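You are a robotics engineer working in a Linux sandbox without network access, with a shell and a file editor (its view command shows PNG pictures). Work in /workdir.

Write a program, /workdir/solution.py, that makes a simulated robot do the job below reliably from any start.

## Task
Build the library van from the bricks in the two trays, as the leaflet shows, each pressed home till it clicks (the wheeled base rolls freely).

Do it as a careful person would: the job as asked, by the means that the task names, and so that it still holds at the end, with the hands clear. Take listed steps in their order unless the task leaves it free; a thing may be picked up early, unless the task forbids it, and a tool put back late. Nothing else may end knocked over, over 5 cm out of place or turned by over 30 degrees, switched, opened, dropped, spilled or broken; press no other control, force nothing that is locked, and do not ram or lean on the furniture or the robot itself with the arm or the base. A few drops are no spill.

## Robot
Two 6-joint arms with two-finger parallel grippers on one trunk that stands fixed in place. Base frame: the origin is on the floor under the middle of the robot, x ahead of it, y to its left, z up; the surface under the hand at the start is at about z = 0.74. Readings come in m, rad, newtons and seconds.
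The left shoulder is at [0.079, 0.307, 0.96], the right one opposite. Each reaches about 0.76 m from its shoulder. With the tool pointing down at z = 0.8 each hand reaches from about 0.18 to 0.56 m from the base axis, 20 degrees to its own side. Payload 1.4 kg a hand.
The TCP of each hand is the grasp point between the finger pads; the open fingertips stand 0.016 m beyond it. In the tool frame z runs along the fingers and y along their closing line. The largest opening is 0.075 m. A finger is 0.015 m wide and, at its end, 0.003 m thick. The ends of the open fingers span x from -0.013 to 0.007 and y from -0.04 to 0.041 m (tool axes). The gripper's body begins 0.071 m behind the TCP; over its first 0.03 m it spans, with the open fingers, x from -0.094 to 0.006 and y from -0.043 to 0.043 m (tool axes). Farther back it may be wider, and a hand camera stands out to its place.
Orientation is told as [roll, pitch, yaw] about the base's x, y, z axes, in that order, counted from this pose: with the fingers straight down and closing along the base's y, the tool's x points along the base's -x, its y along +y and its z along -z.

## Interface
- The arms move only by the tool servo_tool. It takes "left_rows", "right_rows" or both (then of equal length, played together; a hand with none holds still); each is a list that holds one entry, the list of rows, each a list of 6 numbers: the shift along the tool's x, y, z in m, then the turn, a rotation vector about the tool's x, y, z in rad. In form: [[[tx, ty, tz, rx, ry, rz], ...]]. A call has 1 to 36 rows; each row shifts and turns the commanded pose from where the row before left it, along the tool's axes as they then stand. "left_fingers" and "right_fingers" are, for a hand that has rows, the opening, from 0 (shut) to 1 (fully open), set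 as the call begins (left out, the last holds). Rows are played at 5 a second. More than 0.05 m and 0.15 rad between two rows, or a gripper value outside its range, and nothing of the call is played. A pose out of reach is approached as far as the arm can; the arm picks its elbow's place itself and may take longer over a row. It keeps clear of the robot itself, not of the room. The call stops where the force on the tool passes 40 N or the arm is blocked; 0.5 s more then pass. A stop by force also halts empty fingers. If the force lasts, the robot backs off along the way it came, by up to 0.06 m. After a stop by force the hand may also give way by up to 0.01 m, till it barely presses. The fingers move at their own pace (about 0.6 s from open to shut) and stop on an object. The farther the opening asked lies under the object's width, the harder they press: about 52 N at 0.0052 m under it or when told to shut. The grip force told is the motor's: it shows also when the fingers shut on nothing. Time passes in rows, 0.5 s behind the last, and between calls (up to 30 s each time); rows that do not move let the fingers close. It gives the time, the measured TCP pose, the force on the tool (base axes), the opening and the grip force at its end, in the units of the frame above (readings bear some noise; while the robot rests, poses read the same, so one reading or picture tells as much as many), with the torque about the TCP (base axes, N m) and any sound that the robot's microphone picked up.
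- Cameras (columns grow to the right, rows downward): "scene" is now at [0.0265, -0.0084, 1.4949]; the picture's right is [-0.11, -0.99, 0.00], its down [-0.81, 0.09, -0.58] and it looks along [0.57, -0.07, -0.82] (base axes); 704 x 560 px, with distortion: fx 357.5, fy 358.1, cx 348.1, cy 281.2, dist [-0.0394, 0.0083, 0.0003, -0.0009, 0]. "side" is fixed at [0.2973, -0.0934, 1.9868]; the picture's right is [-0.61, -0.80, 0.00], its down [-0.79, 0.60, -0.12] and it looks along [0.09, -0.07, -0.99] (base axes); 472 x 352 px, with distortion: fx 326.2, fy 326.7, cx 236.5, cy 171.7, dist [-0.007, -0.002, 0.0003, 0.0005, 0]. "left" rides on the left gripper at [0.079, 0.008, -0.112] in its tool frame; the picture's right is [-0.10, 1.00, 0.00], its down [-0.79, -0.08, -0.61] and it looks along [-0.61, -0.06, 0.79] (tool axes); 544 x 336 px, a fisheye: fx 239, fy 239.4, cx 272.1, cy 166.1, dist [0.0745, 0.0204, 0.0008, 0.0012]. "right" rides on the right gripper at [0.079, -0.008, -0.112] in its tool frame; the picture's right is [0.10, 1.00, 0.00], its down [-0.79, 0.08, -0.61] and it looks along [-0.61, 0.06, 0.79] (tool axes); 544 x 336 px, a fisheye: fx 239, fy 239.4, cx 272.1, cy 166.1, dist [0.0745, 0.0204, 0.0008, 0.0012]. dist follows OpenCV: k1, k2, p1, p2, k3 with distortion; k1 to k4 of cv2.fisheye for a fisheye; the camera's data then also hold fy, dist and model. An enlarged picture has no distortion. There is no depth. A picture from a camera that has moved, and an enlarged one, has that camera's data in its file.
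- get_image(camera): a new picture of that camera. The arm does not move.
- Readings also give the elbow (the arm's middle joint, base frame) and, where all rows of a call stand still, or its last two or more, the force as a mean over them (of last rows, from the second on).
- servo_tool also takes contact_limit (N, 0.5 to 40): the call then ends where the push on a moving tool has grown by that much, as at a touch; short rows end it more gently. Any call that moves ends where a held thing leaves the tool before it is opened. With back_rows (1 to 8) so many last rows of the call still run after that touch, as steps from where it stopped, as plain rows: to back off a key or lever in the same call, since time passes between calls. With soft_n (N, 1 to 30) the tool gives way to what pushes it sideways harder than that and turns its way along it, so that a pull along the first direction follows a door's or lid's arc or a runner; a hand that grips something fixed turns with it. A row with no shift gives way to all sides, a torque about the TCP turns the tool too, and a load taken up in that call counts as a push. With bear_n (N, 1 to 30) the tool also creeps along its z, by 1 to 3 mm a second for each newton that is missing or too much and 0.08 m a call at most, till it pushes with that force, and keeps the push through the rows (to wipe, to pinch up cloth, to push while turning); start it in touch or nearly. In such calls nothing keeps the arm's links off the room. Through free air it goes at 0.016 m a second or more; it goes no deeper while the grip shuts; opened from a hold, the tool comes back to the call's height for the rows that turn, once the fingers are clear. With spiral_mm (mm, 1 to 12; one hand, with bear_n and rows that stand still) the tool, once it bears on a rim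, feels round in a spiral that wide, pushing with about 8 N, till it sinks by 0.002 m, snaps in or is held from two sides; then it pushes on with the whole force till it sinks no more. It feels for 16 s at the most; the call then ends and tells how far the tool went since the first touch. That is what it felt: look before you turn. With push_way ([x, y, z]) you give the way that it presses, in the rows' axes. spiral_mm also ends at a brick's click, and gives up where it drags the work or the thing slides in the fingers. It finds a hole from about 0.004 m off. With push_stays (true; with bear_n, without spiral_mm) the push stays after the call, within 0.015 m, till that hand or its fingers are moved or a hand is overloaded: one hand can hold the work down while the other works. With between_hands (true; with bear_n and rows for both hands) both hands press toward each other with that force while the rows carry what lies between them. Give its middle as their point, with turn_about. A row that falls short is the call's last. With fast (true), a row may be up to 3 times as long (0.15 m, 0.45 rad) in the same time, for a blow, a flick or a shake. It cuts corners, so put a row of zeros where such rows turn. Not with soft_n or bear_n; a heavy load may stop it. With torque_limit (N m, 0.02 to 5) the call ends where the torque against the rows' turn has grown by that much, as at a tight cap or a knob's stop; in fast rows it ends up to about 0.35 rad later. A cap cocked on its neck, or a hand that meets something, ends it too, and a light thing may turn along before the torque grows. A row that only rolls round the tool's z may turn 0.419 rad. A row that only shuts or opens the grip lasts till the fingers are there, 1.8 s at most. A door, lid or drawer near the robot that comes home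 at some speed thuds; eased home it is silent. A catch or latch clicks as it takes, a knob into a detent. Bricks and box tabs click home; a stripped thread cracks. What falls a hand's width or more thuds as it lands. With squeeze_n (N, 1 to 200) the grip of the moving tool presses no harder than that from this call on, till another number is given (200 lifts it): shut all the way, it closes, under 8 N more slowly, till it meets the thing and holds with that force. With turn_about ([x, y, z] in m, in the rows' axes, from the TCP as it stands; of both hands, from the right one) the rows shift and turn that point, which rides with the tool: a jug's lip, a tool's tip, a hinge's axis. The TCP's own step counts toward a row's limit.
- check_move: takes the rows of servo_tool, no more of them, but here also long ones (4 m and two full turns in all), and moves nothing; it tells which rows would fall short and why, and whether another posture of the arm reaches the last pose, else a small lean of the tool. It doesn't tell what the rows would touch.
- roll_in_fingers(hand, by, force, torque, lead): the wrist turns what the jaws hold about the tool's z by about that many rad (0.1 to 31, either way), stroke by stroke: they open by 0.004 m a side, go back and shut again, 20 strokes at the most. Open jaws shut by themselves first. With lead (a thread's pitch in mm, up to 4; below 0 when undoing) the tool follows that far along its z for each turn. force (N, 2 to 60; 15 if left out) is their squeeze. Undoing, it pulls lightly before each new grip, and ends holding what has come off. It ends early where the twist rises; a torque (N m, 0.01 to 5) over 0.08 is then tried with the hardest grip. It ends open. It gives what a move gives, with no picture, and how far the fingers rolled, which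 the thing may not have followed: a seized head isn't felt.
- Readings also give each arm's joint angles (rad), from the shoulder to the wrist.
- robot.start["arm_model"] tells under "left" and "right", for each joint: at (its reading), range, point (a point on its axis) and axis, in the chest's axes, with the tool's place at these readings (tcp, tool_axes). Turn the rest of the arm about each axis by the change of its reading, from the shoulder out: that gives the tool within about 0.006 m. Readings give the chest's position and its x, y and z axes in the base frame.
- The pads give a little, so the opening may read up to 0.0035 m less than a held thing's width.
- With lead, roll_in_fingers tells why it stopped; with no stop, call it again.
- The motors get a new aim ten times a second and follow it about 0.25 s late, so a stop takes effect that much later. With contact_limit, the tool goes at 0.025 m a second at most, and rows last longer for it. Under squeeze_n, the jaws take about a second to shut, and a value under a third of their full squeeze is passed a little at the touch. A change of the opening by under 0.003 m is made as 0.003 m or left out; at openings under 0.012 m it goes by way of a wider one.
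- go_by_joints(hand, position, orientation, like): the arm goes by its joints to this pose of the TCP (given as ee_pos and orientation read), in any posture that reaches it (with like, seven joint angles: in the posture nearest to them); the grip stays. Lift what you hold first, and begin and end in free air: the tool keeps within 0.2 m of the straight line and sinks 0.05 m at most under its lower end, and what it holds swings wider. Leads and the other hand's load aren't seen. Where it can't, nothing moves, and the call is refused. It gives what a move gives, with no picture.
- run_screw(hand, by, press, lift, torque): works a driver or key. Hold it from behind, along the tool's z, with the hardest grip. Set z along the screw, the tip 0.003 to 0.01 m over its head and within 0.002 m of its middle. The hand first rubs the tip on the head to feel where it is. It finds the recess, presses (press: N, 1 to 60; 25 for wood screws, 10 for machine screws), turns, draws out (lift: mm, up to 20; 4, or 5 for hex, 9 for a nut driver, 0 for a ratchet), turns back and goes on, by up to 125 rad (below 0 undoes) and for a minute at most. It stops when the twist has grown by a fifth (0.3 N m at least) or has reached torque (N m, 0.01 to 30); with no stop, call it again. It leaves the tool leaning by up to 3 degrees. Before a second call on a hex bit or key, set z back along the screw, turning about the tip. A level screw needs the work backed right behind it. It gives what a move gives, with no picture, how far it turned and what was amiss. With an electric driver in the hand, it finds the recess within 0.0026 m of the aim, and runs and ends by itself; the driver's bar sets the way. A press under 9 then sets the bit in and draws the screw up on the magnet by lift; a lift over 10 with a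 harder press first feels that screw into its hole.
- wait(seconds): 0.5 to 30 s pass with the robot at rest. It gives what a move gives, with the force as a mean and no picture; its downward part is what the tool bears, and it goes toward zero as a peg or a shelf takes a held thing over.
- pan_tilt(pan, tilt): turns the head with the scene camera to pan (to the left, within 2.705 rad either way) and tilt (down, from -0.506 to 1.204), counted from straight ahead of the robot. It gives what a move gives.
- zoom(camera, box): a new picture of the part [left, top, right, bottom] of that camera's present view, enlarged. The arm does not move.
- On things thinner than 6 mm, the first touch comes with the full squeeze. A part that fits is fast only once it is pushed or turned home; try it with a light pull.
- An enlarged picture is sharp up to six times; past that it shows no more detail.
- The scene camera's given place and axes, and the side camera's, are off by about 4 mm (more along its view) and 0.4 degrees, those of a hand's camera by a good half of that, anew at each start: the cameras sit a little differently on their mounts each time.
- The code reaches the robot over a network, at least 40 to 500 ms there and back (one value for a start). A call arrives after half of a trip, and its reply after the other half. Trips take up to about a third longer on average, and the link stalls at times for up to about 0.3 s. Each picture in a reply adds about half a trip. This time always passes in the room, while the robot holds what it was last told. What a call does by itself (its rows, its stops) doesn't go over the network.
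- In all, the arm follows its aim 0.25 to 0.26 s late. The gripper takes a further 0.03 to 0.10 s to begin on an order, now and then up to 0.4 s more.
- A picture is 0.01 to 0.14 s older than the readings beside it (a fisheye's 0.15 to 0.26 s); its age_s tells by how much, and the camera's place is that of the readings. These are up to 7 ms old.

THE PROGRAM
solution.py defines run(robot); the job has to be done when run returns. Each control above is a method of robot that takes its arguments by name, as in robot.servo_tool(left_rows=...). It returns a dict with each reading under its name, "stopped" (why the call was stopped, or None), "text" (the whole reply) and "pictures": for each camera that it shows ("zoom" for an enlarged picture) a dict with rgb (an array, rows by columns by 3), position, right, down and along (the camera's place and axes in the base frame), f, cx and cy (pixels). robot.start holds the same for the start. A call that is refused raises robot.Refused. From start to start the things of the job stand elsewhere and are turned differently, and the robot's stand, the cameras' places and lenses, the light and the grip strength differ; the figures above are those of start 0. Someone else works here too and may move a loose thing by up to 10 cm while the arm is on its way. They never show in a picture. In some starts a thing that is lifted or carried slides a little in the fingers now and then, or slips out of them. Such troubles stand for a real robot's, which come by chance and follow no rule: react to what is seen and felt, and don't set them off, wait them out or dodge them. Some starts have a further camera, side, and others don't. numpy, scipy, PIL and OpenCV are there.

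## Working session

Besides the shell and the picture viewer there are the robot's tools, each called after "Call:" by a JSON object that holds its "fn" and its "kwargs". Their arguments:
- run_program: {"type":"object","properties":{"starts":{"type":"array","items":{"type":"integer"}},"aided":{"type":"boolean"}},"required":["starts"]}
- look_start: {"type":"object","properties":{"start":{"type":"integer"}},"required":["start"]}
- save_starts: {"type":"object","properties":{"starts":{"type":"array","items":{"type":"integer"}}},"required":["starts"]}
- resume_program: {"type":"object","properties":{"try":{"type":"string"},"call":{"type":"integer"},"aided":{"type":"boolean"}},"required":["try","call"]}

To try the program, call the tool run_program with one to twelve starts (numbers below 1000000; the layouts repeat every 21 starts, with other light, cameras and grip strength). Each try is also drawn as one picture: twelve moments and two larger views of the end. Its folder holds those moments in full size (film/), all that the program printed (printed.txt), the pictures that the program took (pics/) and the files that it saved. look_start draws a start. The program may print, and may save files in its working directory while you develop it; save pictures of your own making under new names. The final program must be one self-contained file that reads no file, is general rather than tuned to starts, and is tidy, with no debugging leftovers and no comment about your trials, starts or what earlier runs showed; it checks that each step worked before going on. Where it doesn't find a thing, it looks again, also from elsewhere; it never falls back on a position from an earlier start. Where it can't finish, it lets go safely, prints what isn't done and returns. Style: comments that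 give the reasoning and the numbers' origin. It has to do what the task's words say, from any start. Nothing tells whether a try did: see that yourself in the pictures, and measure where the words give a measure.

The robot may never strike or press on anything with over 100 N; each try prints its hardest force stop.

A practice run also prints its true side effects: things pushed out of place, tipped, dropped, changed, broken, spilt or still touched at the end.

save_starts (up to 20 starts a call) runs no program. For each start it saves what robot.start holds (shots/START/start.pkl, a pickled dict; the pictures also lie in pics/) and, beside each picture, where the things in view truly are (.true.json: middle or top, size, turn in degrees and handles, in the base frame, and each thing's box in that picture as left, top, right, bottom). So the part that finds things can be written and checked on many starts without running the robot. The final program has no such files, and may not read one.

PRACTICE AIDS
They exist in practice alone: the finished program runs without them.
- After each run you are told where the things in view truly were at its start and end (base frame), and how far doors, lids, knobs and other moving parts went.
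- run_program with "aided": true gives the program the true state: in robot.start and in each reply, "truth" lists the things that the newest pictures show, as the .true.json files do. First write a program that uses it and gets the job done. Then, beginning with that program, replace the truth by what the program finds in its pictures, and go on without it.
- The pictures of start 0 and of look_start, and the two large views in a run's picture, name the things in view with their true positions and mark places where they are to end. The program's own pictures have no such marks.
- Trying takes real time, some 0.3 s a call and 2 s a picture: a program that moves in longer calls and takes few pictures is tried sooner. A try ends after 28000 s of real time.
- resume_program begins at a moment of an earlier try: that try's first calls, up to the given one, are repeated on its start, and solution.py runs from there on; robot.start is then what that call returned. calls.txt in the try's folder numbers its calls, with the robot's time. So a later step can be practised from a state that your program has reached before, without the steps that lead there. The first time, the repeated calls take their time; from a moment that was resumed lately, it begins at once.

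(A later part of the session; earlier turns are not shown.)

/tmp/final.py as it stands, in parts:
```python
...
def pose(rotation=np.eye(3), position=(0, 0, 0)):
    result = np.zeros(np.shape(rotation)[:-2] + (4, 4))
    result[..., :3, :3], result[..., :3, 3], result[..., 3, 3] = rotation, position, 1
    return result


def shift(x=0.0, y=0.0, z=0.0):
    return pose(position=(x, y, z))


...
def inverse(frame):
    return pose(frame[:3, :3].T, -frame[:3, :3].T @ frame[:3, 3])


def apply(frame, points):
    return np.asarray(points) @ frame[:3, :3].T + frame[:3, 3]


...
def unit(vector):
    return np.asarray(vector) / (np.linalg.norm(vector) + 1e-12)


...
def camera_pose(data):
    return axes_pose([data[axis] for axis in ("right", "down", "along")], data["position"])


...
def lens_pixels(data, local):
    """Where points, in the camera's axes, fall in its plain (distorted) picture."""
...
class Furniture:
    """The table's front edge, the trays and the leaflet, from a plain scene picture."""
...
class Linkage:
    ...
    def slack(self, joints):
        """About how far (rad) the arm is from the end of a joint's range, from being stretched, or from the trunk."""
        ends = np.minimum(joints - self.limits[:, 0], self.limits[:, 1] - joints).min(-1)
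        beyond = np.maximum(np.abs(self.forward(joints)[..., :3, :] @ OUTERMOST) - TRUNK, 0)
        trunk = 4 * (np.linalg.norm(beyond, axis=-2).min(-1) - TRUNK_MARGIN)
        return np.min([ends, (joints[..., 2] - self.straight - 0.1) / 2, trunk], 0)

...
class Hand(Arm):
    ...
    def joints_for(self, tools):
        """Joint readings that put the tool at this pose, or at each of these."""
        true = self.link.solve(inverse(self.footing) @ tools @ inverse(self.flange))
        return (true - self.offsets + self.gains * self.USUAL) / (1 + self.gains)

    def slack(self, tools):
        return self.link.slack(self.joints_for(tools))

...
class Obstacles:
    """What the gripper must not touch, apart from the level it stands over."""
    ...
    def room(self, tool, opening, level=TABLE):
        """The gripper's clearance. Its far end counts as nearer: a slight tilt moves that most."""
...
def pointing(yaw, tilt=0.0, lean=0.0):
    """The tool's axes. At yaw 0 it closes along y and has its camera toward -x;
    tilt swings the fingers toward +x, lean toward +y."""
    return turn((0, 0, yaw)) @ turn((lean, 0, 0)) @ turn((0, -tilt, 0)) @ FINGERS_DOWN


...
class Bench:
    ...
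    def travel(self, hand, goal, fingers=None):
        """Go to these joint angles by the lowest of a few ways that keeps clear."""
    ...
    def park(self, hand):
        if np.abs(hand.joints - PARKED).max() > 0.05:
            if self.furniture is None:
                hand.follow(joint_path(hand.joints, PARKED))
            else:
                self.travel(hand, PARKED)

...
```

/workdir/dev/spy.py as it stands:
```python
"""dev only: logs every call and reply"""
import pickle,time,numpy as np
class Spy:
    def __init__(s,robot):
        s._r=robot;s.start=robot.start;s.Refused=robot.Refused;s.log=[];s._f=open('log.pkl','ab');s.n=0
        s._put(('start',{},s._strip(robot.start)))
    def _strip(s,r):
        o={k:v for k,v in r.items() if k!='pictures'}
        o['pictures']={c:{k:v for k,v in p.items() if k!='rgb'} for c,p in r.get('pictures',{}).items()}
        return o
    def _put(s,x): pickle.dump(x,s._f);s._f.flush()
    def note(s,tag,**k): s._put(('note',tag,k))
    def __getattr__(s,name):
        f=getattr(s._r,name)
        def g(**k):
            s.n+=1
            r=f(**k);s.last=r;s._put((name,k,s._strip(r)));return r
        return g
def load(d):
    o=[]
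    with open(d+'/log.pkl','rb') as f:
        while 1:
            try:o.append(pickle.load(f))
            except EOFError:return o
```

```bash
cd /workdir && sed -n 718,782p /tmp/final.py; sed -n 1058,1450p /tmp/final.py
```

```text
def disc(diameter):
    return cv2.getStructuringElement(cv2.MORPH_ELLIPSE, (int(diameter) | 1,) * 2)


def morph(mask, operation, diameter):
    return cv2.morphologyEx(mask.astype(np.uint8), operation, disc(diameter)) > 0


def table_grey(colours):
    """The table's colour among colours from the table and the trays: their less red half."""
    colours = colours.reshape(-1, 3)
    redness = colours[:, 0] / (colours.sum(1) + 1)
    return np.median(colours[redness <= np.median(redness)], 0)


def hue_saturation_value(image, grey):
    return cv2.split(cv2.cvtColor(image / np.float32(grey), cv2.COLOR_RGB2HSV))


def hue_gap(hue, other):
    return np.abs((hue - other + 180) % 360 - 180)


def colour_mask(colour, hue, saturation, value, lenient=False):
    """Where a picture has that colour; if lenient, also under glare or with the tray mirrored in it."""
    if colour == "white":
        return (value > 0.6) & (saturation < 0.28)
    low, high, least = HUES[colour]
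    return ((hue_gap(hue, (low + high) / 2) < (high - low) / 2 + 5 * lenient)
            & (saturation > least * (0.6 if lenient else 1)) & (value > 0.2))


class Furniture:
    """The table's front edge, the trays and the leaflet, from a plain scene picture."""

    STEP = 2 * MM

    def __init__(self, data):
        xs, ys = np.arange(0.14, 0.92, self.STEP), np.arange(-0.85, 0.85, self.STEP)
        self.origin = np.array([xs[0], ys[0]])
        x, y = np.meshgrid(xs, ys, indexing="ij")

        def from_above(height):
            local = apply(inverse(camera_pose(data)), np.dstack([x, y, np.full_like(x, height)]))
            return cv2.remap(cv2.GaussianBlur(data["rgb"].astype(np.float32), (0, 0), 0.7),
                             lens_pixels(data, local).astype(np.float32), None, cv2.INTER_LINEAR)

        view = from_above(TABLE)
        grey = table_grey(view[(x > 0.32) & (x < 0.66) & (np.abs(y) < 0.45)])
        hue, saturation, value = hue_saturation_value(view, grey)
        # The floor and the table's edge band are wood: walk from the robot until the wood ends.
        wood = (saturation > 0.25) | (value < 0.5)
        self.front = float(xs[np.argmax(wood[:, np.abs(ys) < 0.3].mean(1) < 0.35)])

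        # The table's sides are the two edges, about 1.2 m apart, that run all the way back from there.
        step = np.abs(np.roll(view, 2, 1) - np.roll(view, -2, 1)).max(2)[(xs > self.front + 0.01) & (xs < 0.8)]
        lines = np.sqrt(np.percentile(step, 30, axis=0)) * (np.abs(ys) < 0.83)
        pairs = np.add.outer(lines, lines) * (np.abs(ys - ys[:, None] - 1.2) < 0.03)
        self.sides = ys[list(np.unravel_index(pairs.argmax(), pairs.shape))]

        # The leaflet is the one wide thing behind the parts that is brighter than the table.
        paper = morph((value > 1.08 * np.median(value[(x > 0.6) & (np.abs(y) < 0.4) & (x < 0.7)]))
                      & (x > 0.6) & (np.abs(y) < 0.42) & (saturation < 0.25) & (hue_gap(hue, 350) > 25),
                      cv2.MORPH_CLOSE, 5)
        self.leaflet = self.near_edge(paper, value)
SHOULDER, WRIST = 1, [3, 4, 5]      # among those six

# The joints' figures (rad) come from moving each one slowly to and fro.
PRE_SLIDING = 2.5e-3    # travel over which a joint's friction builds up
RUN_UP = 0.018          # travel after which it slides steadily, and so stops where it is meant to
BACKLASH = np.array([3.7, 1.5, 0.3, 0.8, 2.0, 1.5]) * 1e-3      # half the play of each gear
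# N m per rad, from how far the command has to lead for a given force.
STIFFNESS = np.array([80.0, 80.0, 80.0, 10.0, 10.0, 10.0])

# check_move shows where the arm would meet the robot itself: when it swings inward
# or folds its elbow past these angles, and when the camera, the back of the
# gripper or the fingertips (tool's axes) come too near the trunk's upper corner.
INMOST_SWING, TIGHTEST_ELBOW = 1.26, 2.61
OUTERMOST = np.array([(0.1, 0, -0.11, 1), (-0.09, 0, -0.07, 1), (0, 0, FINGERTIP, 1)]).T
TRUNK, TRUNK_MARGIN = np.array([[0.16], [0.4], [0.76]]), 0.067


class Trouble(Exception):
    """A step did not work out."""


class Rethink(Trouble):
    """A closer look has shown that a plan won't do; all is still where it is thought to be."""


class Linkage:
    """Forward and inverse kinematics from the robot's arm model."""

    def __init__(self, start, hand):
        model = start["arm_model"][hand]
        chest = np.array(start["chest position"]).round(2)
        self.at = np.array(model["at"])[JOINTS]
        self.limits = np.array(model["range"])[JOINTS]
        self.points = np.array(model["point"])[JOINTS] + chest
        self.axes = np.array([unit(model["axis"][joint]) for joint in JOINTS])
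        self.tool = axes_pose(model["tool_axes"], np.array(model["tcp"]) + chest)
        # The last two axes cross in the wrist point, which lies in the plane of
        # the three parallel joints.
        self.wrist = self.points[4] + self.axes[4] * (self.axes[4] @ (self.points[5] - self.points[4]))
        self.wrist_in_tool = apply(inverse(self.tool), self.wrist)
        self.outward = np.cross(self.axes[1], (0, 0, 1))
        self.upper = self.in_plane(self.points[2] - self.points[1])
        self.fore = self.in_plane(self.points[3] - self.points[2])
        self.straight = self.at[2] - np.angle(self.fore / self.upper)
        self.limits[0, 1], self.limits[2] = INMOST_SWING, (self.straight + 0.05, TIGHTEST_ELBOW)

    def in_plane(self, vector):
        """A vector of the arm's plane as a complex number whose angle grows with the joints'."""
        return vector[..., 2] + 1j * (vector @ self.outward)

    def stages(self, joints):
        """How these joint angles (one set or many) move each link, from the trunk to the tool."""
        frames = [np.eye(4)]
        for axis, point, angle in zip(self.axes, self.points, np.moveaxis(joints - self.at, -1, 0)):
            rotation = turns(axis, angle)
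            frames.append(frames[-1] @ pose(rotation, point - rotation @ point))
        return frames

    def forward(self, joints):
        return self.stages(joints)[-1] @ self.tool

    def chain(self, joints):
        """The tool's pose, and each joint's axis and a point on it."""
        *frames, last = self.stages(joints)
        return (last @ self.tool, np.array([frame[:3, :3] @ axis for frame, axis in zip(frames, self.axes)]),
                np.array([apply(frame, point) for frame, point in zip(frames, self.points)]))

    def jacobian(self, joints, in_tool):
        """Speed of a point that rides on the tool (rows 0-2) and its turn (rows 3-5) per joint."""
        tool, axes, points = self.chain(joints)
        return np.vstack([np.cross(axes, apply(tool, in_tool) - points).T, axes.T])

    def solve(self, tools):
        """Joint angles (elbow up, unlimited) for one pose or many; too far ones get a straight elbow."""
        origin, pitch_axis, rotations = self.points[0], self.axes[1], tools[..., :3, :3]
        wrist = rotations @ self.wrist_in_tool + tools[..., :3, 3] - origin
        swing = wrap(np.arctan2(wrist[..., 1], wrist[..., 0]) - math.atan2(self.outward[1], self.outward[0]))
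        back = turns((0, 0, 1), -swing)
        change = back @ rotations @ self.tool[:3, :3].T
        roll_axis = change @ self.axes[5]
        sense = np.sign(np.cross(self.axes[4], self.axes[5]) @ pitch_axis)
        side = sense * (np.arcsin(np.clip(roll_axis @ pitch_axis, -1, 1)) - math.asin(self.axes[5] @ pitch_axis))
        sideways = turns(self.axes[4], side)
        pitch = np.angle(self.in_plane(roll_axis) / self.in_plane(sideways @ self.axes[5]))
        pitched = turns(pitch_axis, pitch)
        rolled = np.swapaxes(pitched @ sideways, -1, -2) @ change @ self.axes[4]
        roll = np.arctan2(rolled @ np.cross(self.axes[5], self.axes[4]), rolled @ self.axes[4])
        span = self.in_plane((back @ wrist[..., None])[..., 0] + origin - self.points[1]
                             + pitched @ (self.points[3] - self.wrist))
        upper, fore = abs(self.upper), abs(self.fore)
        bend = np.arccos(np.clip((abs(span) ** 2 - upper ** 2 - fore ** 2) / (2 * upper * fore), -1, 1))
        shoulder = np.angle(span / (upper + fore * np.exp(1j * bend)) / self.upper)
        elbow = self.straight + bend - self.at[2]
        joints = self.at + np.stack([swing * self.axes[0][2], shoulder, elbow,
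                                     pitch - shoulder - elbow, side, roll], -1)
        joints[..., [3, 5]] = wrap(joints[..., [3, 5]])
        return joints

    def slack(self, joints):
        """About how far (rad) the arm is from the end of a joint's range, from being stretched, or from the trunk."""
        ends = np.minimum(joints - self.limits[:, 0], self.limits[:, 1] - joints).min(-1)
        beyond = np.maximum(np.abs(self.forward(joints)[..., :3, :] @ OUTERMOST) - TRUNK, 0)
        trunk = 4 * (np.linalg.norm(beyond, axis=-2).min(-1) - TRUNK_MARGIN)
        return np.min([ends, (joints[..., 2] - self.straight - 0.1) / 2, trunk], 0)

    def sway(self, joints):
        """How far the tool wanders by itself: an elbow that is bent by under 0.85 rad does not hold still."""
        return np.maximum(0, 0.85 - (joints[..., 2] - self.straight)) * 5 * MM

    def reach(self, point):
        """Level distance from the shoulder's upright axis."""
        return np.linalg.norm((point - self.points[0])[..., :2], axis=-1)

    def dead_band(self, joints):
        """How far a command leads a sliding joint: its friction, which grows with its load, over its stiffness."""
        tool = self.forward(joints)
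        slant = np.linalg.norm(tool[:2, 2])
        return np.array([8.5, 5.5 + 44 * self.reach(tool[:3, 3]), 13.5 + 4 * slant,
                         12.8 + 9 * slant, 13.4, 11.5]) * 1e-3


class Arm:
    """One arm, driven joint by joint with the joints' friction and play allowed for."""

    def __init__(self, robot, hand, sounds):
        self.robot, self.name, self.sounds = robot, hand, sounds
        self.link = Linkage(robot.start, hand)
        self.motors = np.array(robot.start[hand + "_joint angles"])[JOINTS]
        self.play = np.zeros(6)             # motor minus link
        self.aim = self.motors              # the commanded joint angles, as far as they are known
        self.read(robot.start)

    @property
    def joints(self):
        return self.motors - self.play

    def read(self, reply):
        motors = np.array(reply[self.name + "_joint angles"])[JOINTS]
        self.play = np.clip(self.play + motors - self.motors, -BACKLASH, BACKLASH)
        self.motors, self.stopped = motors, reply.get("stopped")
        self.force = np.array(reply[self.name + "_contact_force"])
        self.opening = reply[self.name + "_grip_width"]
        self.sounds += re.findall("click|pop", str(reply.get("heard")))

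    def rows_to(self, aims):
        """Rows that lead the command through these joint angles."""
        rows, last = [], self.link.forward(self.aim)
        for aim in aims:
            step = twist_of(inverse(last) @ self.link.forward(aim))
            parts = math.ceil(max(np.linalg.norm(step[:3]) / 0.045, np.linalg.norm(step[3:]) / 0.135, 1e-6))
            for part in range(1, parts + 1):
                tool = self.link.forward(self.aim + (aim - self.aim) * part / parts)
                rows.append([float(x) for x in twist_of(inverse(last) @ tool)])
                last = tool
            self.aim = np.array(aim)
        return rows

    def command(self, aims, fingers=None):
        """Play these commands. A stop leaves the command near the arm, and is a Trouble."""
        rows = self.rows_to(aims)
        options = {} if fingers is None else {self.name + "_fingers": float(np.clip(fingers / FULL_OPENING, 0, 1))}
        for first in range(0, len(rows), 36):
            try:
                self.read(self.robot.servo_tool(**{self.name + "_rows": [rows[first:first + 36]]}, **options))
            except self.robot.Refused as refusal:
                self.stopped = str(refusal)
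            if self.stopped:
                self.aim = self.motors
                raise Trouble(f"the {self.name} arm was stopped: {self.stopped}")

    def set_fingers(self, opening):
        self.command([self.aim] * 4, opening)

    def follow(self, path, fingers=None, free=True):
        """Go through these joint angles, each command ahead by the joint's play and dead band.

        At the end the commands fall back into the middle of their bands, where the joints stay put.
        """
        joints, play, lead = self.joints, self.play, self.aim - self.motors
        aims, run = [], np.zeros(6)
        for point in np.clip(path, *self.link.limits.T):
            step, band = point - joints, self.link.dead_band(point)
            lead = np.clip(lead + step / PRE_SLIDING * band, -band, band)
            play = np.clip(play + step / PRE_SLIDING * 2 * BACKLASH, -BACKLASH, BACKLASH)
            run = np.where(step * run < 0, 0, run) + step
            joints = point
            aims.append(point + play + lead)
        self.command(aims + [aims[-1]] * 2 + [joints + play], fingers)
        # Where a joint slid freely, its rest tells where the command truly was.
        slid = np.abs(run) > 0.7 * RUN_UP
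        self.play = np.where(slid, play, self.play)
        miss = self.motors - (joints + play)
        if free:
            self.aim = self.aim + slid * miss * np.clip(np.abs(miss) / 0.016, 0.25, 1)

    def settle(self, goal, ways, fingers=None):
        """Bring joints to the goal with a run-up in the given ways (+1 or -1; 0 stays as it is)."""
        start = self.joints
        goal = np.where(ways == 0, start, goal)
        back = goal - ways * np.maximum(RUN_UP, (goal - start) * ways)
        self.follow(joint_path(start, back) + [back] + list(np.linspace(back, goal, 5)[1:]), fingers)


def eased(count):
    """Shares of a way that starts and ends slowly."""
    return (1 - np.cos(np.linspace(0, math.pi, count + 1)[1:])) / 2


def joint_path(start, *stations):
    path = []
    for goal in stations:
        path += [start + (goal - start) * t for t in eased(int(np.abs(goal - start).max() / 0.1) + 2)]
        start = goal
    return path


class Hand(Arm):
    """An arm with its camera, which teaches it where it truly is.

    The errors are: offset and gain of each joint's reading, a shift and a turn of
    the whole arm, and a shift and a turn of the tool against the last joint.
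    """

    ERROR_SPREAD = np.r_[[0.04] * 6, 0.01, 0.02, 0.02, 0.02, 0.01, 0.005,
                         0.015, 0.008, 0.008, 0.01, 0.02, 0.01, [0.001] * 3, [0.004] * 3]
    USUAL = np.array([0, 0.8, 1.3, 1.0, 1.57, 0])       # where the gains have no effect
    UNEXPLAINED = np.r_[[0.8 * MM] * 3, [0.3 * DEG] * 3]    # what this model leaves over in a look

    def __init__(self, robot, hand, sounds):
        super().__init__(robot, hand, sounds)
        self.lens = robot.start["pictures"][hand]
        self.mount = inverse(self.link.forward(self.joints)) @ camera_pose(self.lens)
        self.sightings = []                 # the last ones of the van and of other parts, 20 of each
        self.set_errors(np.zeros(24))
        self.held = self.hold = None        # the part in the fingers and its pose in the tool's axes
        self.taken_at = None                # the tool's pose when it took that part
        self.hold_score = 0.0               # how well the last picture agreed with the hold

    def set_errors(self, errors):
        self.errors = errors
        self.offsets, self.gains = errors[:6], errors[6:12]
        self.footing = shift(*self.link.points[0]) @ pose_of(errors[12:18]) @ shift(*-self.link.points[0])
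        self.flange = pose_of(errors[18:])

    def true_joints(self, joints):
        return joints + self.offsets + self.gains * (joints - self.USUAL)

    def tool_at(self, joints):
        return self.footing @ self.link.forward(self.true_joints(joints)) @ self.flange

    @property
    def tool(self):
        return self.tool_at(self.joints)

    def joints_for(self, tools):
        """Joint readings that put the tool at this pose, or at each of these."""
        true = self.link.solve(inverse(self.footing) @ tools @ inverse(self.flange))
        return (true - self.offsets + self.gains * self.USUAL) / (1 + self.gains)

    def slack(self, tools):
        return self.link.slack(self.joints_for(tools))

    def learn(self, seen, of_van, expected, vagueness, key):
        """Take in that a thing lying flat near `expected` was seen at `seen`.

        vagueness: how far its x, y and yaw may be from the expected ones.
        Sightings with the same key are of one thing that has not moved.
        """
        others, alike = ([old for old in self.sightings if old[0] == group] for group in (not of_van, of_van))
        newest = (of_van, self.joints, inverse(self.tool) @ seen, expected, vagueness, key)
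        self.sightings = others + alike[-19:] + [newest]
        things = {}
        for *_, vagueness, key in self.sightings:
            things.setdefault(key, (24 + 3 * len(things), vagueness))
        spread = np.concatenate([self.ERROR_SPREAD] + [vagueness for _, vagueness in things.values()])
        values = np.r_[self.errors, np.zeros(3 * len(things))]
        for step in range(3):
            normal, pull = np.diag(spread ** -2.0), -values / spread ** 2
            for _, joints, in_tool, expected, _, key in self.sightings:
                first = things[key][0]
                tool, axes, points = self.link.chain(self.true_joints(joints))
                tool = self.footing @ tool @ self.flange
                found, (x, y, yaw) = tool @ in_tool, values[first:first + 3]
                truth = shift(x, y) @ turned(expected, yaw)
                miss = np.r_[found[:3, 3] - truth[:3, 3], turn_vector(found[:3, :3] @ truth[:3, :3].T)]
                rates = np.zeros((6, len(values)))
                rates[:, :6] = np.vstack([np.cross(axes, found[:3, 3] - apply(self.footing, points)).T, axes.T])
                rates[:, 6:12] = rates[:, :6] * (joints - self.USUAL)
                for column, frame in ((12, shift(*self.link.points[0])), (18, tool)):
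                    rates[:3, column:column + 3] = rates[3:, column + 3:column + 6] = frame[:3, :3]
                    rates[:3, column + 3:column + 6] = np.cross(frame[:3, :3].T, found[:3, 3] - frame[:3, 3]).T
                rates[[0, 1, 5], [first, first + 1, first + 2]] = -1
                weights = self.UNEXPLAINED ** -2.0
                if step:    # a sighting that fits badly counts for less
                    weights = weights / (1 + (miss ** 2 @ weights) / 25)
                normal += rates.T @ (rates * weights[:, None])
                pull -= rates.T @ (weights * miss)
            values = values + np.linalg.solve(normal, pull)
            self.set_errors(values[:24])
        return self.tool @ in_tool

    def command(self, aims, fingers=None):
        super().command(aims, fingers)
        if self.held and self.opening < NOTHING_HELD:
            raise Trouble(f"the {self.held} is not in the fingers")

    def look(self, points, margin=0.0):
        """An enlarged picture that shows these points with a margin (m) around them."""
        camera = self.tool @ self.mount
        local = apply(inverse(camera), points)
        pixels = lens_pixels(self.lens, local)
        size = np.array(self.lens["rgb"].shape[1::-1])
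        # 46 pixels make the sixfold enlargement, past which there is no more detail.
        half = np.ptp(pixels, axis=0).max() / 2 + margin * self.lens["f"] / np.linalg.norm(local.mean(0))
        half = np.clip(half, 46, 120)
        middle = np.clip((pixels.min(0) + pixels.max(0)) / 2, half, size - half)
        box = [int(x) for x in np.r_[middle - half, middle + half]]
        return Picture(self.robot.zoom(camera=self.name, box=box)["pictures"]["zoom"], camera)

    def finger_screens(self):
        return make_fingers(self.opening).solids.moved(self.tool)

    def find_own_fingers(self):
        """Correct the camera's place on its mount by where it sees the open fingers; False if it can't tell.

        The place is least sure along the view, which shows in how far apart the fingers look.
        """
        fingers = make_fingers(self.opening)
        picture = self.look(apply(self.tool, fingers.edges[:, :3]), 5 * MM)
        sight = unit(apply(self.tool, (0, 0, FINGERTIP)) - picture.eye)
        guesses = search(picture, fingers, [shift(*sight * far * MM) @ self.tool for far in range(-14, 15, 2)],
                         7 * MM, lying=False)
        fit = max((refine(picture, fingers, guess, [5 * MM] * 3 + [0.003] * 3, 1.5 * MM, prior=self.tool)
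                   for _, guess in guesses[:5]), key=lambda fit: fit.score)
        if fit.score > 0.28:    # one finger alone scores about 0.2
            self.mount = inverse(fit.frame) @ picture.camera
        return fit.score > 0.28

    def glide(self, tool, step=0.008, **options):
        """Go there in a straight line, as far as the arm reaches."""
        start = self.tool
        way, rotation = tool[:3, 3] - start[:3, 3], turn_vector(tool[:3, :3] @ start[:3, :3].T)
        count = int(max(np.linalg.norm(way) / step, np.linalg.norm(rotation) / 0.08)) + 2
        path = self.joints_for(np.array([pose(turn(rotation * t) @ start[:3, :3], start[:3, 3] + way * t)
                                         for t in eased(count)]))
        self.follow(path, **options)

    def poise(self, tool, bound_for, fingers=None):
        """Settle at a pose, each joint coming from the side that it will go on from."""
        goal = self.joints_for(tool)
        if self.link.slack(goal) < 0:
            raise Rethink(f"the {self.name} arm does not reach that far")
        # A joint that has no part in it always comes from the same side, so that its play stays the same.
        ways = np.where(self.joints_for(bound_for) > goal - 0.002, 1, -1)
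        self.settle(goal, ways, fingers)

    def touch(self, point, drop):
        """Lower a point that rides on the tool by the shoulder alone, so that it ends with a light push."""
        aim = self.aim.copy()
        lever = -self.link.jacobian(self.true_joints(self.joints), point)[2, SHOULDER]
        aim[SHOULDER] = self.motors[SHOULDER] + drop / lever + self.link.dead_band(self.joints)[SHOULDER] + 0.006
        self.command(list(np.linspace(self.aim, aim, 8)[1:]) + [aim])

    def presses(self, point, forces):
        """Push straight down with that point, by each of these forces in turn."""
        touching = self.aim.copy()
        per_newton = -self.link.jacobian(self.true_joints(self.joints), point)[2] / STIFFNESS
        for force in forces:
            pushing = touching + force * per_newton
            with contextlib.suppress(Trouble):      # a part that snaps home can jolt the arm into a stop
                self.command(list(np.linspace(self.aim, pushing, 9)[1:]) + [pushing] * 4)
            yield force
            if self.stopped:
                return

    def relax(self):
        """Take the push away. The joints spring back as it goes, so this takes two rounds."""
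        for share in (0.8, 1):
            self.command(list(np.linspace(self.aim, self.aim + share * (self.motors - self.aim), 5)[1:]))


# ---------------------------------------------------------------------------
# Grips and free ways
# ---------------------------------------------------------------------------

def finger_points():
    sections = finger_sections(0, 1)
    return np.unique(np.vstack([face_points((a[i - 1], a[i], b[i], b[i - 1]), spacing * MM)
                                for a, b, spacing in zip(sections, sections[1:], (3.5, 5, 10, 14))
                                for i in range(4)]).round(5), axis=0)


FINGER_POINTS = finger_points()
```

```bash
cd /workdir && cat src/50_plan.py src/70_fetch.py
```

```text
# ---------------------------------------------------------------------------
# Grips and free ways
# ---------------------------------------------------------------------------

def finger_points():
    sections = finger_sections(0, 1)
    return np.unique(np.vstack([face_points((a[i - 1], a[i], b[i], b[i - 1]), spacing * MM)
                                for a, b, spacing in zip(sections, sections[1:], (3.5, 5, 10, 14))
                                for i in range(4)]).round(5), axis=0)


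FINGER_POINTS = finger_points()
HOUSING_POINTS = np.vstack([box_points(box, 0.016) for box in HOUSING])


def gripper_points(opening):
    finger = FINGER_POINTS + (0, opening / 2, 0)
    return np.vstack([finger, finger * (1, -1, 1), HOUSING_POINTS])


class Obstacles:
    """What the gripper must not touch, apart from the level it stands over."""

    def __init__(self, solids):
        self.solids = solids
        self.lows = np.array([hull.min(0) for hull in solids.hulls]).reshape(-1, 3)
        self.highs = np.array([hull.max(0) for hull in solids.hulls]).reshape(-1, 3)

    def distance(self, points, far=0.03):
        """Each point's distance from the nearest obstacle, up to `far`."""
        nearest = np.full(len(points), far)
        for index in np.flatnonzero(((self.lows < points.max(0) + far) & (self.highs > points.min(0) - far)).all(1)):
            planes = self.solids.planes[index]
            nearest = np.minimum(nearest, (planes[:, :3] @ points.T + planes[:, 3:]).max(0))
        return nearest

    def room(self, tool, opening, level=TABLE):
        """The gripper's clearance. Its far end counts as nearer: a slight tilt moves that most."""
        local = gripper_points(opening)
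        points = apply(tool, local)
        allowance = np.clip(-local[:, 2], 0, 0.08) * 0.05
        above = np.where(local[:, 2] < 0, points[:, 2] - level, np.inf)
        return float((np.minimum(self.distance(points), above) - allowance).min())


def pointing(yaw, tilt=0.0, lean=0.0):
    """The tool's axes. At yaw 0 it closes along y and has its camera toward -x;
    tilt swings the fingers toward +x, lean toward +y."""
    return turn((0, 0, yaw)) @ turn((lean, 0, 0)) @ turn((0, -tilt, 0)) @ FINGERS_DOWN


def squared(hold, shape):
    """A part's pose in the tool's axes once the pads have pressed it flat and into their middle.

    Their lever is too short to tip a part that is four studs wide.
    """
    axis = np.abs(hold[1, :3]).argmax()
    if axis < 2 and shape.high[axis] > 1.75 * PITCH and abs(hold[1, 2]) > math.sin(6 * DEG):
        return hold
    rotation = turn_onto(hold[:3, axis] * np.sign(hold[1, axis]), (0, 1, 0))
    pivot = np.array([0, 0, FINGERTIP - 5 * MM])
    hold = shift(*pivot) @ pose(rotation) @ shift(*-pivot) @ hold
    return shift(y=-apply(hold, shape.middle)[1]) @ hold


class Grip:
    """A way to take a part: the tool's pose in the part's frame, and the width between the pads."""

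    def __init__(self, tool, width, cost):
        self.tool, self.width, self.cost = tool, width, cost


def pad_field(kind, axis):
    """Corners of the box whose faces the pads can take when they close along that axis of a part."""
    shape = SHAPES[kind]
    body = np.vstack(shape.bodies.hulls[:1] if kind == "base" else shape.bodies.hulls)
    if kind.startswith("slope"):    # by its toe, or by the high part of its sides
        return np.minimum(body, (1, 1, TOE_HEIGHT) if axis == 0 else (PITCH / 2, 1, 1))
    return body


@functools.lru_cache(maxsize=None)
def grips_for(kind, rest=0, tilts=(0, 15, -15, 25, 35, 45, 50), leans=(0, 10, -10, 18, -18),
              skews=(0, 15, -15, 25, -25), offsets=(0, 8, -8, 16, -16, 24, -24)):
    """Grips on two opposite upright faces, the cheapest first (angles in degrees, offsets in mm)."""
    shape, grips = SHAPES[kind], []
    lying = shape.set_on(0, shape.rests[rest])
    for quarter in range(0, 360, 15 if kind == "round 1x1" and abs(lying[2, 2]) > 0.9 else 90):
        facing = spin(z=quarter * DEG) @ lying      # now the pads close along y
        if abs(facing[1, 2]) > 0.01:
            continue
        axis = np.abs(facing[1, :2]).argmax()
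        field = apply(facing, pad_field(kind, axis))
        (length, width, tall), top, middle = np.ptp(field, axis=0), field[:, 2].max(), field.min(0) + field.max(0)
        facing = shift(*-middle[:2] / 2) @ facing
        for tilt, lean, skew, offset in itertools.product(tilts, leans, skews, offsets):
            cost = abs(tilt) / 30 + abs(lean) / 5 + abs(skew) / 7 + abs(offset) / 15
            cost += 2 * (kind.startswith("slope") and axis == 0)
            tilt, lean, skew, offset = tilt * DEG, lean * DEG, skew * DEG, offset * MM
            span = width / math.cos(skew) + min(length, 0.025) * abs(math.tan(skew))
            span = span * math.cos(lean) + min(tall, 0.015) * abs(math.sin(lean))
            if span > 0.0665 or abs(offset) > max(0, length / 2 - 4.5 * MM) or skew and kind == "round 1x1":
                continue
            # The tips go 9 mm down a brick's faces, which keeps them well over the studs
            # that it is set among; beside a plate they go down to what it lies on.
            lowest = FINGER_FRONT * abs(math.sin(tilt)) + (span / 2 + 8 * MM) * abs(math.sin(lean))
            depth = (18 if kind.startswith("window") and not rest else 13 if kind == "base" else 9) * MM
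            rise = width / 2 * abs(math.tan(lean))      # of the upper finger over the middle
            height = max(lowest, top - depth - rise)
            if top - height - rise * math.cos(lean) < (6 if lean else 2) * MM:
                continue
            # The pad's middle lies behind the tip, and a little away from the camera.
            under = min(top - height, depth)
            tip = (offset + under * (0.5 * math.tan(tilt) - 0.08),
                   (top - height - min(tall, under) / 2) * math.tan(lean), height)
            tool = inverse(facing) @ pose(pointing(skew, tilt, lean), tip) @ shift(z=-FINGERTIP)
            grips.append(Grip(tool, span, cost))
    return sorted(grips, key=lambda grip: grip.cost)


def upright_grips(kind):
    return grips_for(kind, 0, (0,), (0,), (0,), (0, 2.5, -2.5, 8, -8))


def rolling_grips(part):
    """The steeply tilted grips from which the tool, tilting the other way, brings the part's top upward."""
    grips = grips_for(part.kind, part.rest, (45, 40, 50, 35, -35, -40, -45), (0,), (0,))
    return [grip for grip in grips if rolled(part, grip, 90)[2, 2] > part.frame[2, 2] + 0.5]


def rolled(part, grip, angle):
    """The part's pose once the tool has swung that far (degrees) about its closing line, past the upright."""
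    tool = part.frame @ grip.tool
    return tool @ spin(y=-np.sign(tool[2, 0]) * angle * DEG) @ inverse(grip.tool)


# ---------------------------------------------------------------------------
# Moving parts to where they are needed
# ---------------------------------------------------------------------------

HANDY_REACH = 0.35      # from its shoulder, an arm is steadiest about here
STEADY_REACH = 0.41     # with the van's middle farther out, the arm sways over its far side
FAR, PULL = 0.62, 0.045     # past this reach only tilted grips are left; how far such a part is pulled in
AWKWARD = 6.5           # a grip that costs more is tilted, leaning and skewed all at once, or has failed
# Half length and width of the patch kept free for the van: room to roll, and for the fingers.
SITE = np.array([0.105, 0.07])


def ease(hand, tools):
    """Slack (rad) left at these poses and on the way back from them; under 0 they won't do."""
    joints = hand.joints_for(tools)
    slack = np.minimum(hand.link.slack(joints) - 0.06, hand.slack(tools @ shift(z=-FIRST_LOOK)) - 0.02)
    # Where an upright tool would sway, a tilted one has to do: that brings the wrist nearer.
    return np.where((tools[..., 2, 2] < -0.99) & (hand.link.sway(joints) > 1.2 * MM), -1, slack)


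class Porter(Bench):
    """Plans which hand takes a part by which grip, and where it sets it down."""

    def __init__(self, robot):
        super().__init__(robot)
        self.builder = None     # the hand that mounts the parts
        self.site = None        # where the van is to stand

    def times_failed(self, hand, tools):
        """For each of these poses, how many grips within 20 mm and 12 degrees of it have gone wrong."""
        return sum((np.abs(tools - tool) < pose(np.full((3, 3), 0.2), [0.02] * 3) + MM).all((1, 2))
                   for other, tool in self.failures if other is hand) + np.zeros(len(tools))

    def ways_to_take(self, part, hands, grips, obstacles):
        """(cost, hand, grip) of the ways that are in reach and have room, the best first."""
        tools = part.frame @ np.array([grip.tool for grip in grips])
        ways = [(grip.cost + 0.06 / (slack + 0.04) + sway / MM + 4 * failed, hand, grip, sway) for hand in hands
                for grip, slack, sway, failed in zip(grips, ease(hand, tools), hand.link.sway(hand.joints_for(tools)),
                                                     self.times_failed(hand, tools)) if slack > 0]
        for cost, hand, grip, sway in sorted(ways, key=lambda way: way[0])[:250]:
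            room = self.opening_for(part.frame @ grip.tool, grip.width, obstacles)[1]
            if room > LEAST_ROOM:
                yield cost + max(0, 1 - (room - sway) / (5 * MM)) * 3, hand, grip

    def on_site(self, points, margin=0.0):
        site = self.van.frame if self.van_stands_well() else self.site
        return (np.abs(apply(inverse(site), points)[..., :2]) < SITE + margin).all(-1)

    def free_places(self, part, obstacles, shunned=None, lying=None):
        """Poses on the table or in a tray with room around them, and what each costs.

        The part lies on the same side as now, or as in the given pose.
        """
        lying = part.shape.set_on(0, part.shape.rests[part.rest] if lying is None else lying)
        lying = shift(*-apply(lying, part.shape.middle)[:2]) @ lying
        spots = np.array([(x, y, TABLE + 9 * MM) for x in np.arange(self.furniture.front + 0.035, 0.6, 0.015)
                          for y in np.arange(-0.42, 0.421, 0.015)])
        radius = np.linalg.norm(apply(lying, part.shape.corners)[:, :2], axis=1).max()
        spare = np.minimum(obstacles.distance(spots, 0.08), spots[:, 0] - self.furniture.front - 0.01) - radius
        fit = (spare > 5 * MM) & ~self.on_site(spots, radius - 3 * MM)
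        if shunned is not None:
            fit &= np.linalg.norm(spots[:, None, :2] - shunned[:, :2], axis=2).min(1) > 0.06 + radius
        spots, spare = spots[fit], spare[fit]
        costs = (np.abs(self.builder.link.reach(spots) - HANDY_REACH) / 0.07) ** 2 - np.minimum(spare, 0.025) / 0.012
        costs += np.linalg.norm(spots - part.middle, axis=1) / 0.4
        yaws = np.array([spin(z=yaw * DEG) for yaw in range(0, 360, 15)]) @ lying
        places = np.array([shift(x, y, self.furniture.level((x, y))) for x, y, _ in spots]).reshape(-1, 1, 4, 4) @ yaws
        return places.reshape(-1, 4, 4), np.repeat(costs, len(yaws))

    def places_for_builder(self, part, grips, obstacles):
        """The free places from which the builder reaches the part with one of these grips."""
        places, costs = self.free_places(part, obstacles)
        slack = np.max([ease(self.builder, places @ grip.tool) for grip in grips[:8]], 0)
        fit = slack > 0.02
        return places[fit], costs[fit] + 0.06 / (slack[fit] + 0.02)

    def plan_carry(self, part, ways, places, costs, obstacles, grips_after=None):
        """The best (hand, grip, place) that has room at the place, also for one of the grips after."""
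        if not ways or not len(places):
            return None
        tools = [inverse(squared(inverse(grip.tool), part.shape)) for _, _, grip in ways]
        slack = np.array([ease(hand, places @ tool) for (_, hand, _), tool in zip(ways, tools)])
        totals = np.add.outer([cost for cost, _, _ in ways], costs) + 0.03 / (np.abs(slack) + 0.02)
        totals[slack <= 0] = np.inf
        for _ in range(min(200, (slack > 0).sum())):
            way, index = np.unravel_index(totals.argmin(), totals.shape)
            (_, hand, grip), there = ways[way], Part(part.colour, part.kind, places[index])
            if self.opening_for(there.frame @ tools[way], grip.width, obstacles)[1] >= LEAST_ROOM + MM and (
                    grips_after is None or any(self.ways_to_take(there, [self.builder], grips_after, obstacles))):
                return hand, grip, there.frame
            # What is in the way there may well be in the way of the neighbouring plans.
            totals += 0.2 * (np.linalg.norm((places - there.frame)[:, :2, 3], axis=1) < 0.02)
            totals[way, index] = np.inf
        return None

    def some_ways(self, part, obstacles):
        """A choice of ways to take a part, with each hand that can."""
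        grips = grips_for(part.kind, part.rest)
        return [way for hand in self.hands
                for way in itertools.islice(self.ways_to_take(part, [hand], grips, obstacles), 30)]

    def carry(self, part, plan):
        hand, grip, place = plan
        self.pick(hand, part, grip)
        self.put_down(hand, place, place @ inverse(squared(inverse(grip.tool), part.shape)))

    def set_aside(self, hand, grips_after=None):
        """Set the held part down: best where the builder can take it anew, at worst where it came from."""
        part, obstacles = hand.held, self.obstacles(hand.held)
        way = [(0, hand, Grip(inverse(hand.hold), min(hand.opening, 4 * PITCH), 0))]
        plan = grips_after and self.plan_carry(part, way, *self.places_for_builder(part, grips_after, obstacles),
                                               obstacles, grips_after)
        plan = plan or self.plan_carry(part, way, *self.free_places(part, obstacles), obstacles)
        place = plan[2] if plan else hand.taken_at @ hand.hold
        self.put_down(hand, place, place @ inverse(hand.hold))

    def in_the_way(self, part, tools, width):
        """The other loose parts that the gripper would come near at these poses."""
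        return [other for other in self.parts if other not in (part, self.van)
                and any(self.opening_for(tool, width, Obstacles(other.shape.box.moved(other.frame)))[1]
                        < LEAST_ROOM + 1.5 * MM for tool in tools)]

    def clear_away(self, part, shunned, depth=0):
        """Move a part to some place that is off the site and away from these points."""
        obstacles = self.obstacles(part)
        plan = self.plan_carry(part, self.some_ways(part, obstacles),
                               *self.free_places(part, obstacles, shunned), obstacles)
        if plan:
            return self.carry(part, plan)
        if depth < 2:
            for _, _, grip in self.some_ways(part, self.obstacles(part, loose=False))[:1]:
                for other in self.in_the_way(part, [part.frame @ grip.tool], grip.width)[:1]:
                    return self.clear_away(other, np.vstack([shunned, part.middle]), depth + 1)
        raise Trouble(f"the {part} cannot be moved out of the way")

    def nearest_hand(self, part):
        return min(self.hands, key=lambda hand: hand.link.reach(part.middle))

    def pull_nearer(self, part, obstacles):
        """Hook a stud with the fingertips and slide the part toward the shoulder; False if that can't be done.

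        Over the part the tool can tilt more than beside it, and so it reaches farther.
        """
        hand, fork = self.nearest_hand(part), 4 * MM    # opened this far, the tips centre on the stud
        outward = unit((part.middle - hand.link.points[0]) * (1, 1, 0))
        pull = shift(*-PULL * outward)
        if (part.rest or part.kind.startswith("window")
                or obstacles.distance(apply(pull @ part.frame, part.shape.corners)).min() < 0):
            return False    # it would roll, tip over or get caught
        # Pulled by a near stud in line with its middle, it follows without turning much.
        stud = min(apply(part.frame, part.shape.studs),
                   key=lambda stud: abs(np.cross(stud - part.middle, outward)[2]) + 0.5 * stud @ outward)
        for beyond, tilt in itertools.product((8 * MM, 2 * MM), (40, 44, 48, 52, 55)):
            tool = pose(pointing(math.atan2(outward[1], outward[0]), tilt * DEG), stud + beyond * outward)
            tool = tool @ shift(x=-FINGER_FRONT, z=-FINGERTIP)
            if ease(hand, shift(*3 * MM * outward) @ tool) > 0 and obstacles.room(tool, fork) > LEAST_ROOM:
                break
        else:
            return False
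        note("PULL", hand=hand.name, part=str(part), beyond=beyond, tilt=tilt)
        on_part = inverse(part.frame) @ tool
        self.travel(hand, hand.joints_for(shift(z=0.015) @ tool @ shift(z=-0.04)), FULL_OPENING)
        for reach in (0.015, 5 * MM):
            self.locate(hand, part, reach)
            hand.glide(shift(z=0.015) @ part.frame @ on_part @ shift(z=-0.01))
        hand.set_fingers(fork)
        tool = part.frame @ on_part
        hand.glide(shift(z=0.012) @ tool)
        tool = shift(z=-2 * MM) @ tool      # so that the tips bear lightly on the top
        hand.glide(tool, step=0.003, free=False)
        note("  on it", miss=inverse(tool) @ hand.tool, force=hand.force)
        hand.glide(shift(*-(PULL + beyond - STUD_RADIUS) * outward) @ tool, step=0.004, free=False)
        note("  pulled", miss=inverse(pull @ tool) @ hand.tool, force=hand.force)
        hand.glide(shift(z=0.03) @ hand.tool)
        hand.set_fingers(FULL_OPENING)
        # It is looked for halfway, as it may have come all the way or not at all.
        part.frame, part.seen_as = shift(*-PULL / 2 * outward) @ part.frame, None
        self.locate(hand, part, 0.03)
        return True

    def bring(self, part, targets, grips_after=None):
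        """One move that gets a part to one of its targets, or makes that easier.

        targets(obstacles) gives places and their costs.
        """
        obstacles = self.obstacles(part)
        ways = self.some_ways(part, obstacles)
        if self.nearest_hand(part).link.reach(part.middle) > FAR and all(cost > AWKWARD for cost, _, _ in ways):
            if self.pull_nearer(part, obstacles):
                return None
        plan = self.plan_carry(part, ways, *targets(obstacles), obstacles, grips_after)
        if plan:
            return self.carry(part, plan)
        # Would it work without the other loose parts? Then one of them has to go.
        fixed = self.obstacles(part, loose=False)
        plan = self.plan_carry(part, self.some_ways(part, fixed), *targets(fixed), fixed, grips_after)
        if plan:
            _, grip, place = plan
            near = [other for other in self.parts if other not in (part, self.van)
                    and np.linalg.norm((other.frame - place)[:2, 3]) < 0.1]
            near.sort(key=lambda other: np.linalg.norm((other.frame - place)[:2, 3]))
            for other in (near if ways else self.in_the_way(part, [part.frame @ grip.tool], grip.width))[:1]:
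                return self.clear_away(other, np.array([part.middle, place[:3, 3]]))
        # Else halfway: to where a hand can take it from straight above.
        plan = self.plan_carry(part, ways, *self.free_places(part, obstacles, part.middle[None]), obstacles)
        if plan:
            return self.carry(part, plan)
        raise Trouble(f"no hand can take the {part}")

    def turn_over(self, part):
        """One move toward standing a fallen part upright.

        The table lets the tool tilt by about 45 degrees either way, which rolls the
        part nearly onto its next side; it drops the rest of the way as it is let go.
        """
        obstacles, grips = self.obstacles(part), rolling_grips(part)
        ways = list(itertools.islice(self.ways_to_take(part, self.hands, grips, obstacles), 30))
        for angle, way in itertools.product((90, 84, 78), sorted(ways, key=lambda way: way[0])):
            lying = part.shape.set_on(TABLE, rolled(part, way[2], angle))
            if Obstacles(Solids()).room(lying @ way[2].tool, way[2].width + 0.014) > LEAST_ROOM + MM:
                plan = self.plan_carry(part, [way], *self.free_places(part, obstacles, lying=lying), obstacles)
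                if plan:
                    return self.carry(part, plan)
        return self.bring(part, lambda obstacles: self.places_for_builder(part, grips, obstacles), grips)

    def choose_site(self):
        """Pick the builder and the van's place.

        The van stands across that arm's reach. The arm comes down on an arc, and
        so pushes sideways on the wheels, where they do not roll.
        """
        furniture, fixed, sites = self.furniture, Obstacles(self.furniture.solids), []
        loose = np.array([part.middle for part in self.parts if part is not self.van]).reshape(-1, 3)
        outline = box_points(box_corners((-0.08, -0.047, 5 * MM), (0.08, 0.047, 6 * MM)), 0.01)
        for hand, x, y in itertools.product(self.hands, np.arange(0.28, 0.52, 0.01), np.arange(-0.4, 0.401, 0.01)):
            shoulder, reach = hand.link.points[0], hand.link.reach(np.array([x, y, 0]))
            level = furniture.level((x, y))
            self.site = flat(x, y, level, math.atan2(y - shoulder[1], x - shoulder[0]) + math.pi / 2)
            points = apply(self.site, outline)
            if (not 0.3 < reach < 0.47 or points[:, 0].min() < furniture.front + 0.02
                    or fixed.distance(points).min() < 5 * MM):
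                continue
            # Parts on the site or out of this hand's reach cost a move each, and the middle is
            # needed for handing parts over. A tray only serves if the free table is too far off.
            moves = self.on_site(loose, 0.015).sum() + 0.5 * (hand.link.reach(loose) > 0.47).sum()
            cost = ((reach - HANDY_REACH) / 0.04) ** 2 + 0.6 * moves - min(y * np.sign(shoulder[1]), 0.2) / 0.03
            sites.append((cost + 10 * (level > TABLE) + 20 * (reach > STEADY_REACH), hand, self.site))
        if not sites:
            raise Trouble("there is no room for the van")
        _, self.builder, self.site = min(sites, key=lambda site: site[0])
        note("SITE", hand=self.builder.name, site=self.site, reach=float(self.builder.link.reach(self.site[:3, 3])))

    def van_stands_well(self):
        """Once it is built on, the van is only carried back if it has gone far or to the table's edge,
        and if it still fits in the gripper."""
        miss, leeway = inverse(self.site) @ self.van.frame, 2.5 if self.mounted else 1
        wheels = apply(self.van.frame, [(x, y * WHEEL_FACES[1], 0) for x in (-AXLE, AXLE) for y in (-1, 1)])
        return (np.abs([miss[0, 3] / 0.025, miss[1, 3] / 0.015, miss[1, 0] / math.sin(9 * DEG)]).max() < leeway
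                and wheels[:, 0].min() > self.furniture.front + 3 * MM or self.van.shape.high[2] > 0.102)

    def prepare_site(self):
        """One move toward having the van alone on its site; False if it is there already."""
        for part in sorted(self.parts, key=lambda part: np.linalg.norm(part.middle - self.site[:3, 3])):
            if part is not self.van and self.on_site(apply(part.frame, part.shape.corners), -8 * MM).any():
                self.clear_away(part, self.site[None, :3, 3])
                return True
        if self.van_stands_well():
            return False
        self.bring(self.van, lambda _: (np.array([self.site, self.site @ spin(z=math.pi)]), np.zeros(2)))
        return True
```

```bash
cd /workdir && cat > solution.py <<'EOF'
import os;os.environ["OMP_NUM_THREADS"]=os.environ["OPENBLAS_NUM_THREADS"]="1"
import sys; sys.path.insert(0,'/workdir/dev')
from lib import *
from spy import Spy
def run(robot):
    cv2.setNumThreads(1)
    robot=Spy(robot);SPY[0]=robot
    job=Job(robot)
    for h in job.hands: job.park(h)
    robot.pan_tilt(pan=0,tilt=1.0)
    data=robot.get_image(camera="scene")["pictures"]["scene"]
    f=Furniture(data)
    pts=np.array([(x+b,y,TABLE+z) for x,y in f.leaflet for b,z in ((0,0),(0.08,0.3))])
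    px=lens_pixels(data,apply(inverse(camera_pose(data)),pts))
    lo,hi=px.min(0)-6,px.max(0)+6
    z=robot.zoom(camera="scene",box=[int(v) for v in (*lo,*hi)])["pictures"]["zoom"]
    cv2.imwrite("leaflet_scene.png",z["rgb"][...,::-1])
    # a closer view with a hand's camera
    mid=pts.mean(0)
    hand=job.hands[0 if mid[1]>0 else 1]
    best=None
    for tilt in range(20,100,10):
      for yaw in (0,180,160,200,-20,20):
        for d in (0.22,0.26,0.3):
          for sg in (1,-1):
            R=pointing(yaw*DEG,sg*tilt*DEG)
            cam=pose(R)@hand.mount
            tool=shift(*(mid-cam[:3,2]*d-cam[:3,3]))@pose(R)
            if hand.slack(tool)>0.08 and Obstacles(f.solids).room(tool,0.075)>0.02 and tool[2,3]>TABLE+0.09:
                s=cam[:3,2]@unit((1,0,-0.45))-d*0.3
                if best is None or s>best[0]: best=(s,tool)
    job.furniture=f
    job.travel(hand,hand.joints_for(best[1]))
    cv2.imwrite("leaflet_hand.png",robot.get_image(camera=hand.name)["pictures"][hand.name]["rgb"][...,::-1])
EOF
```

```text
(no output)
```

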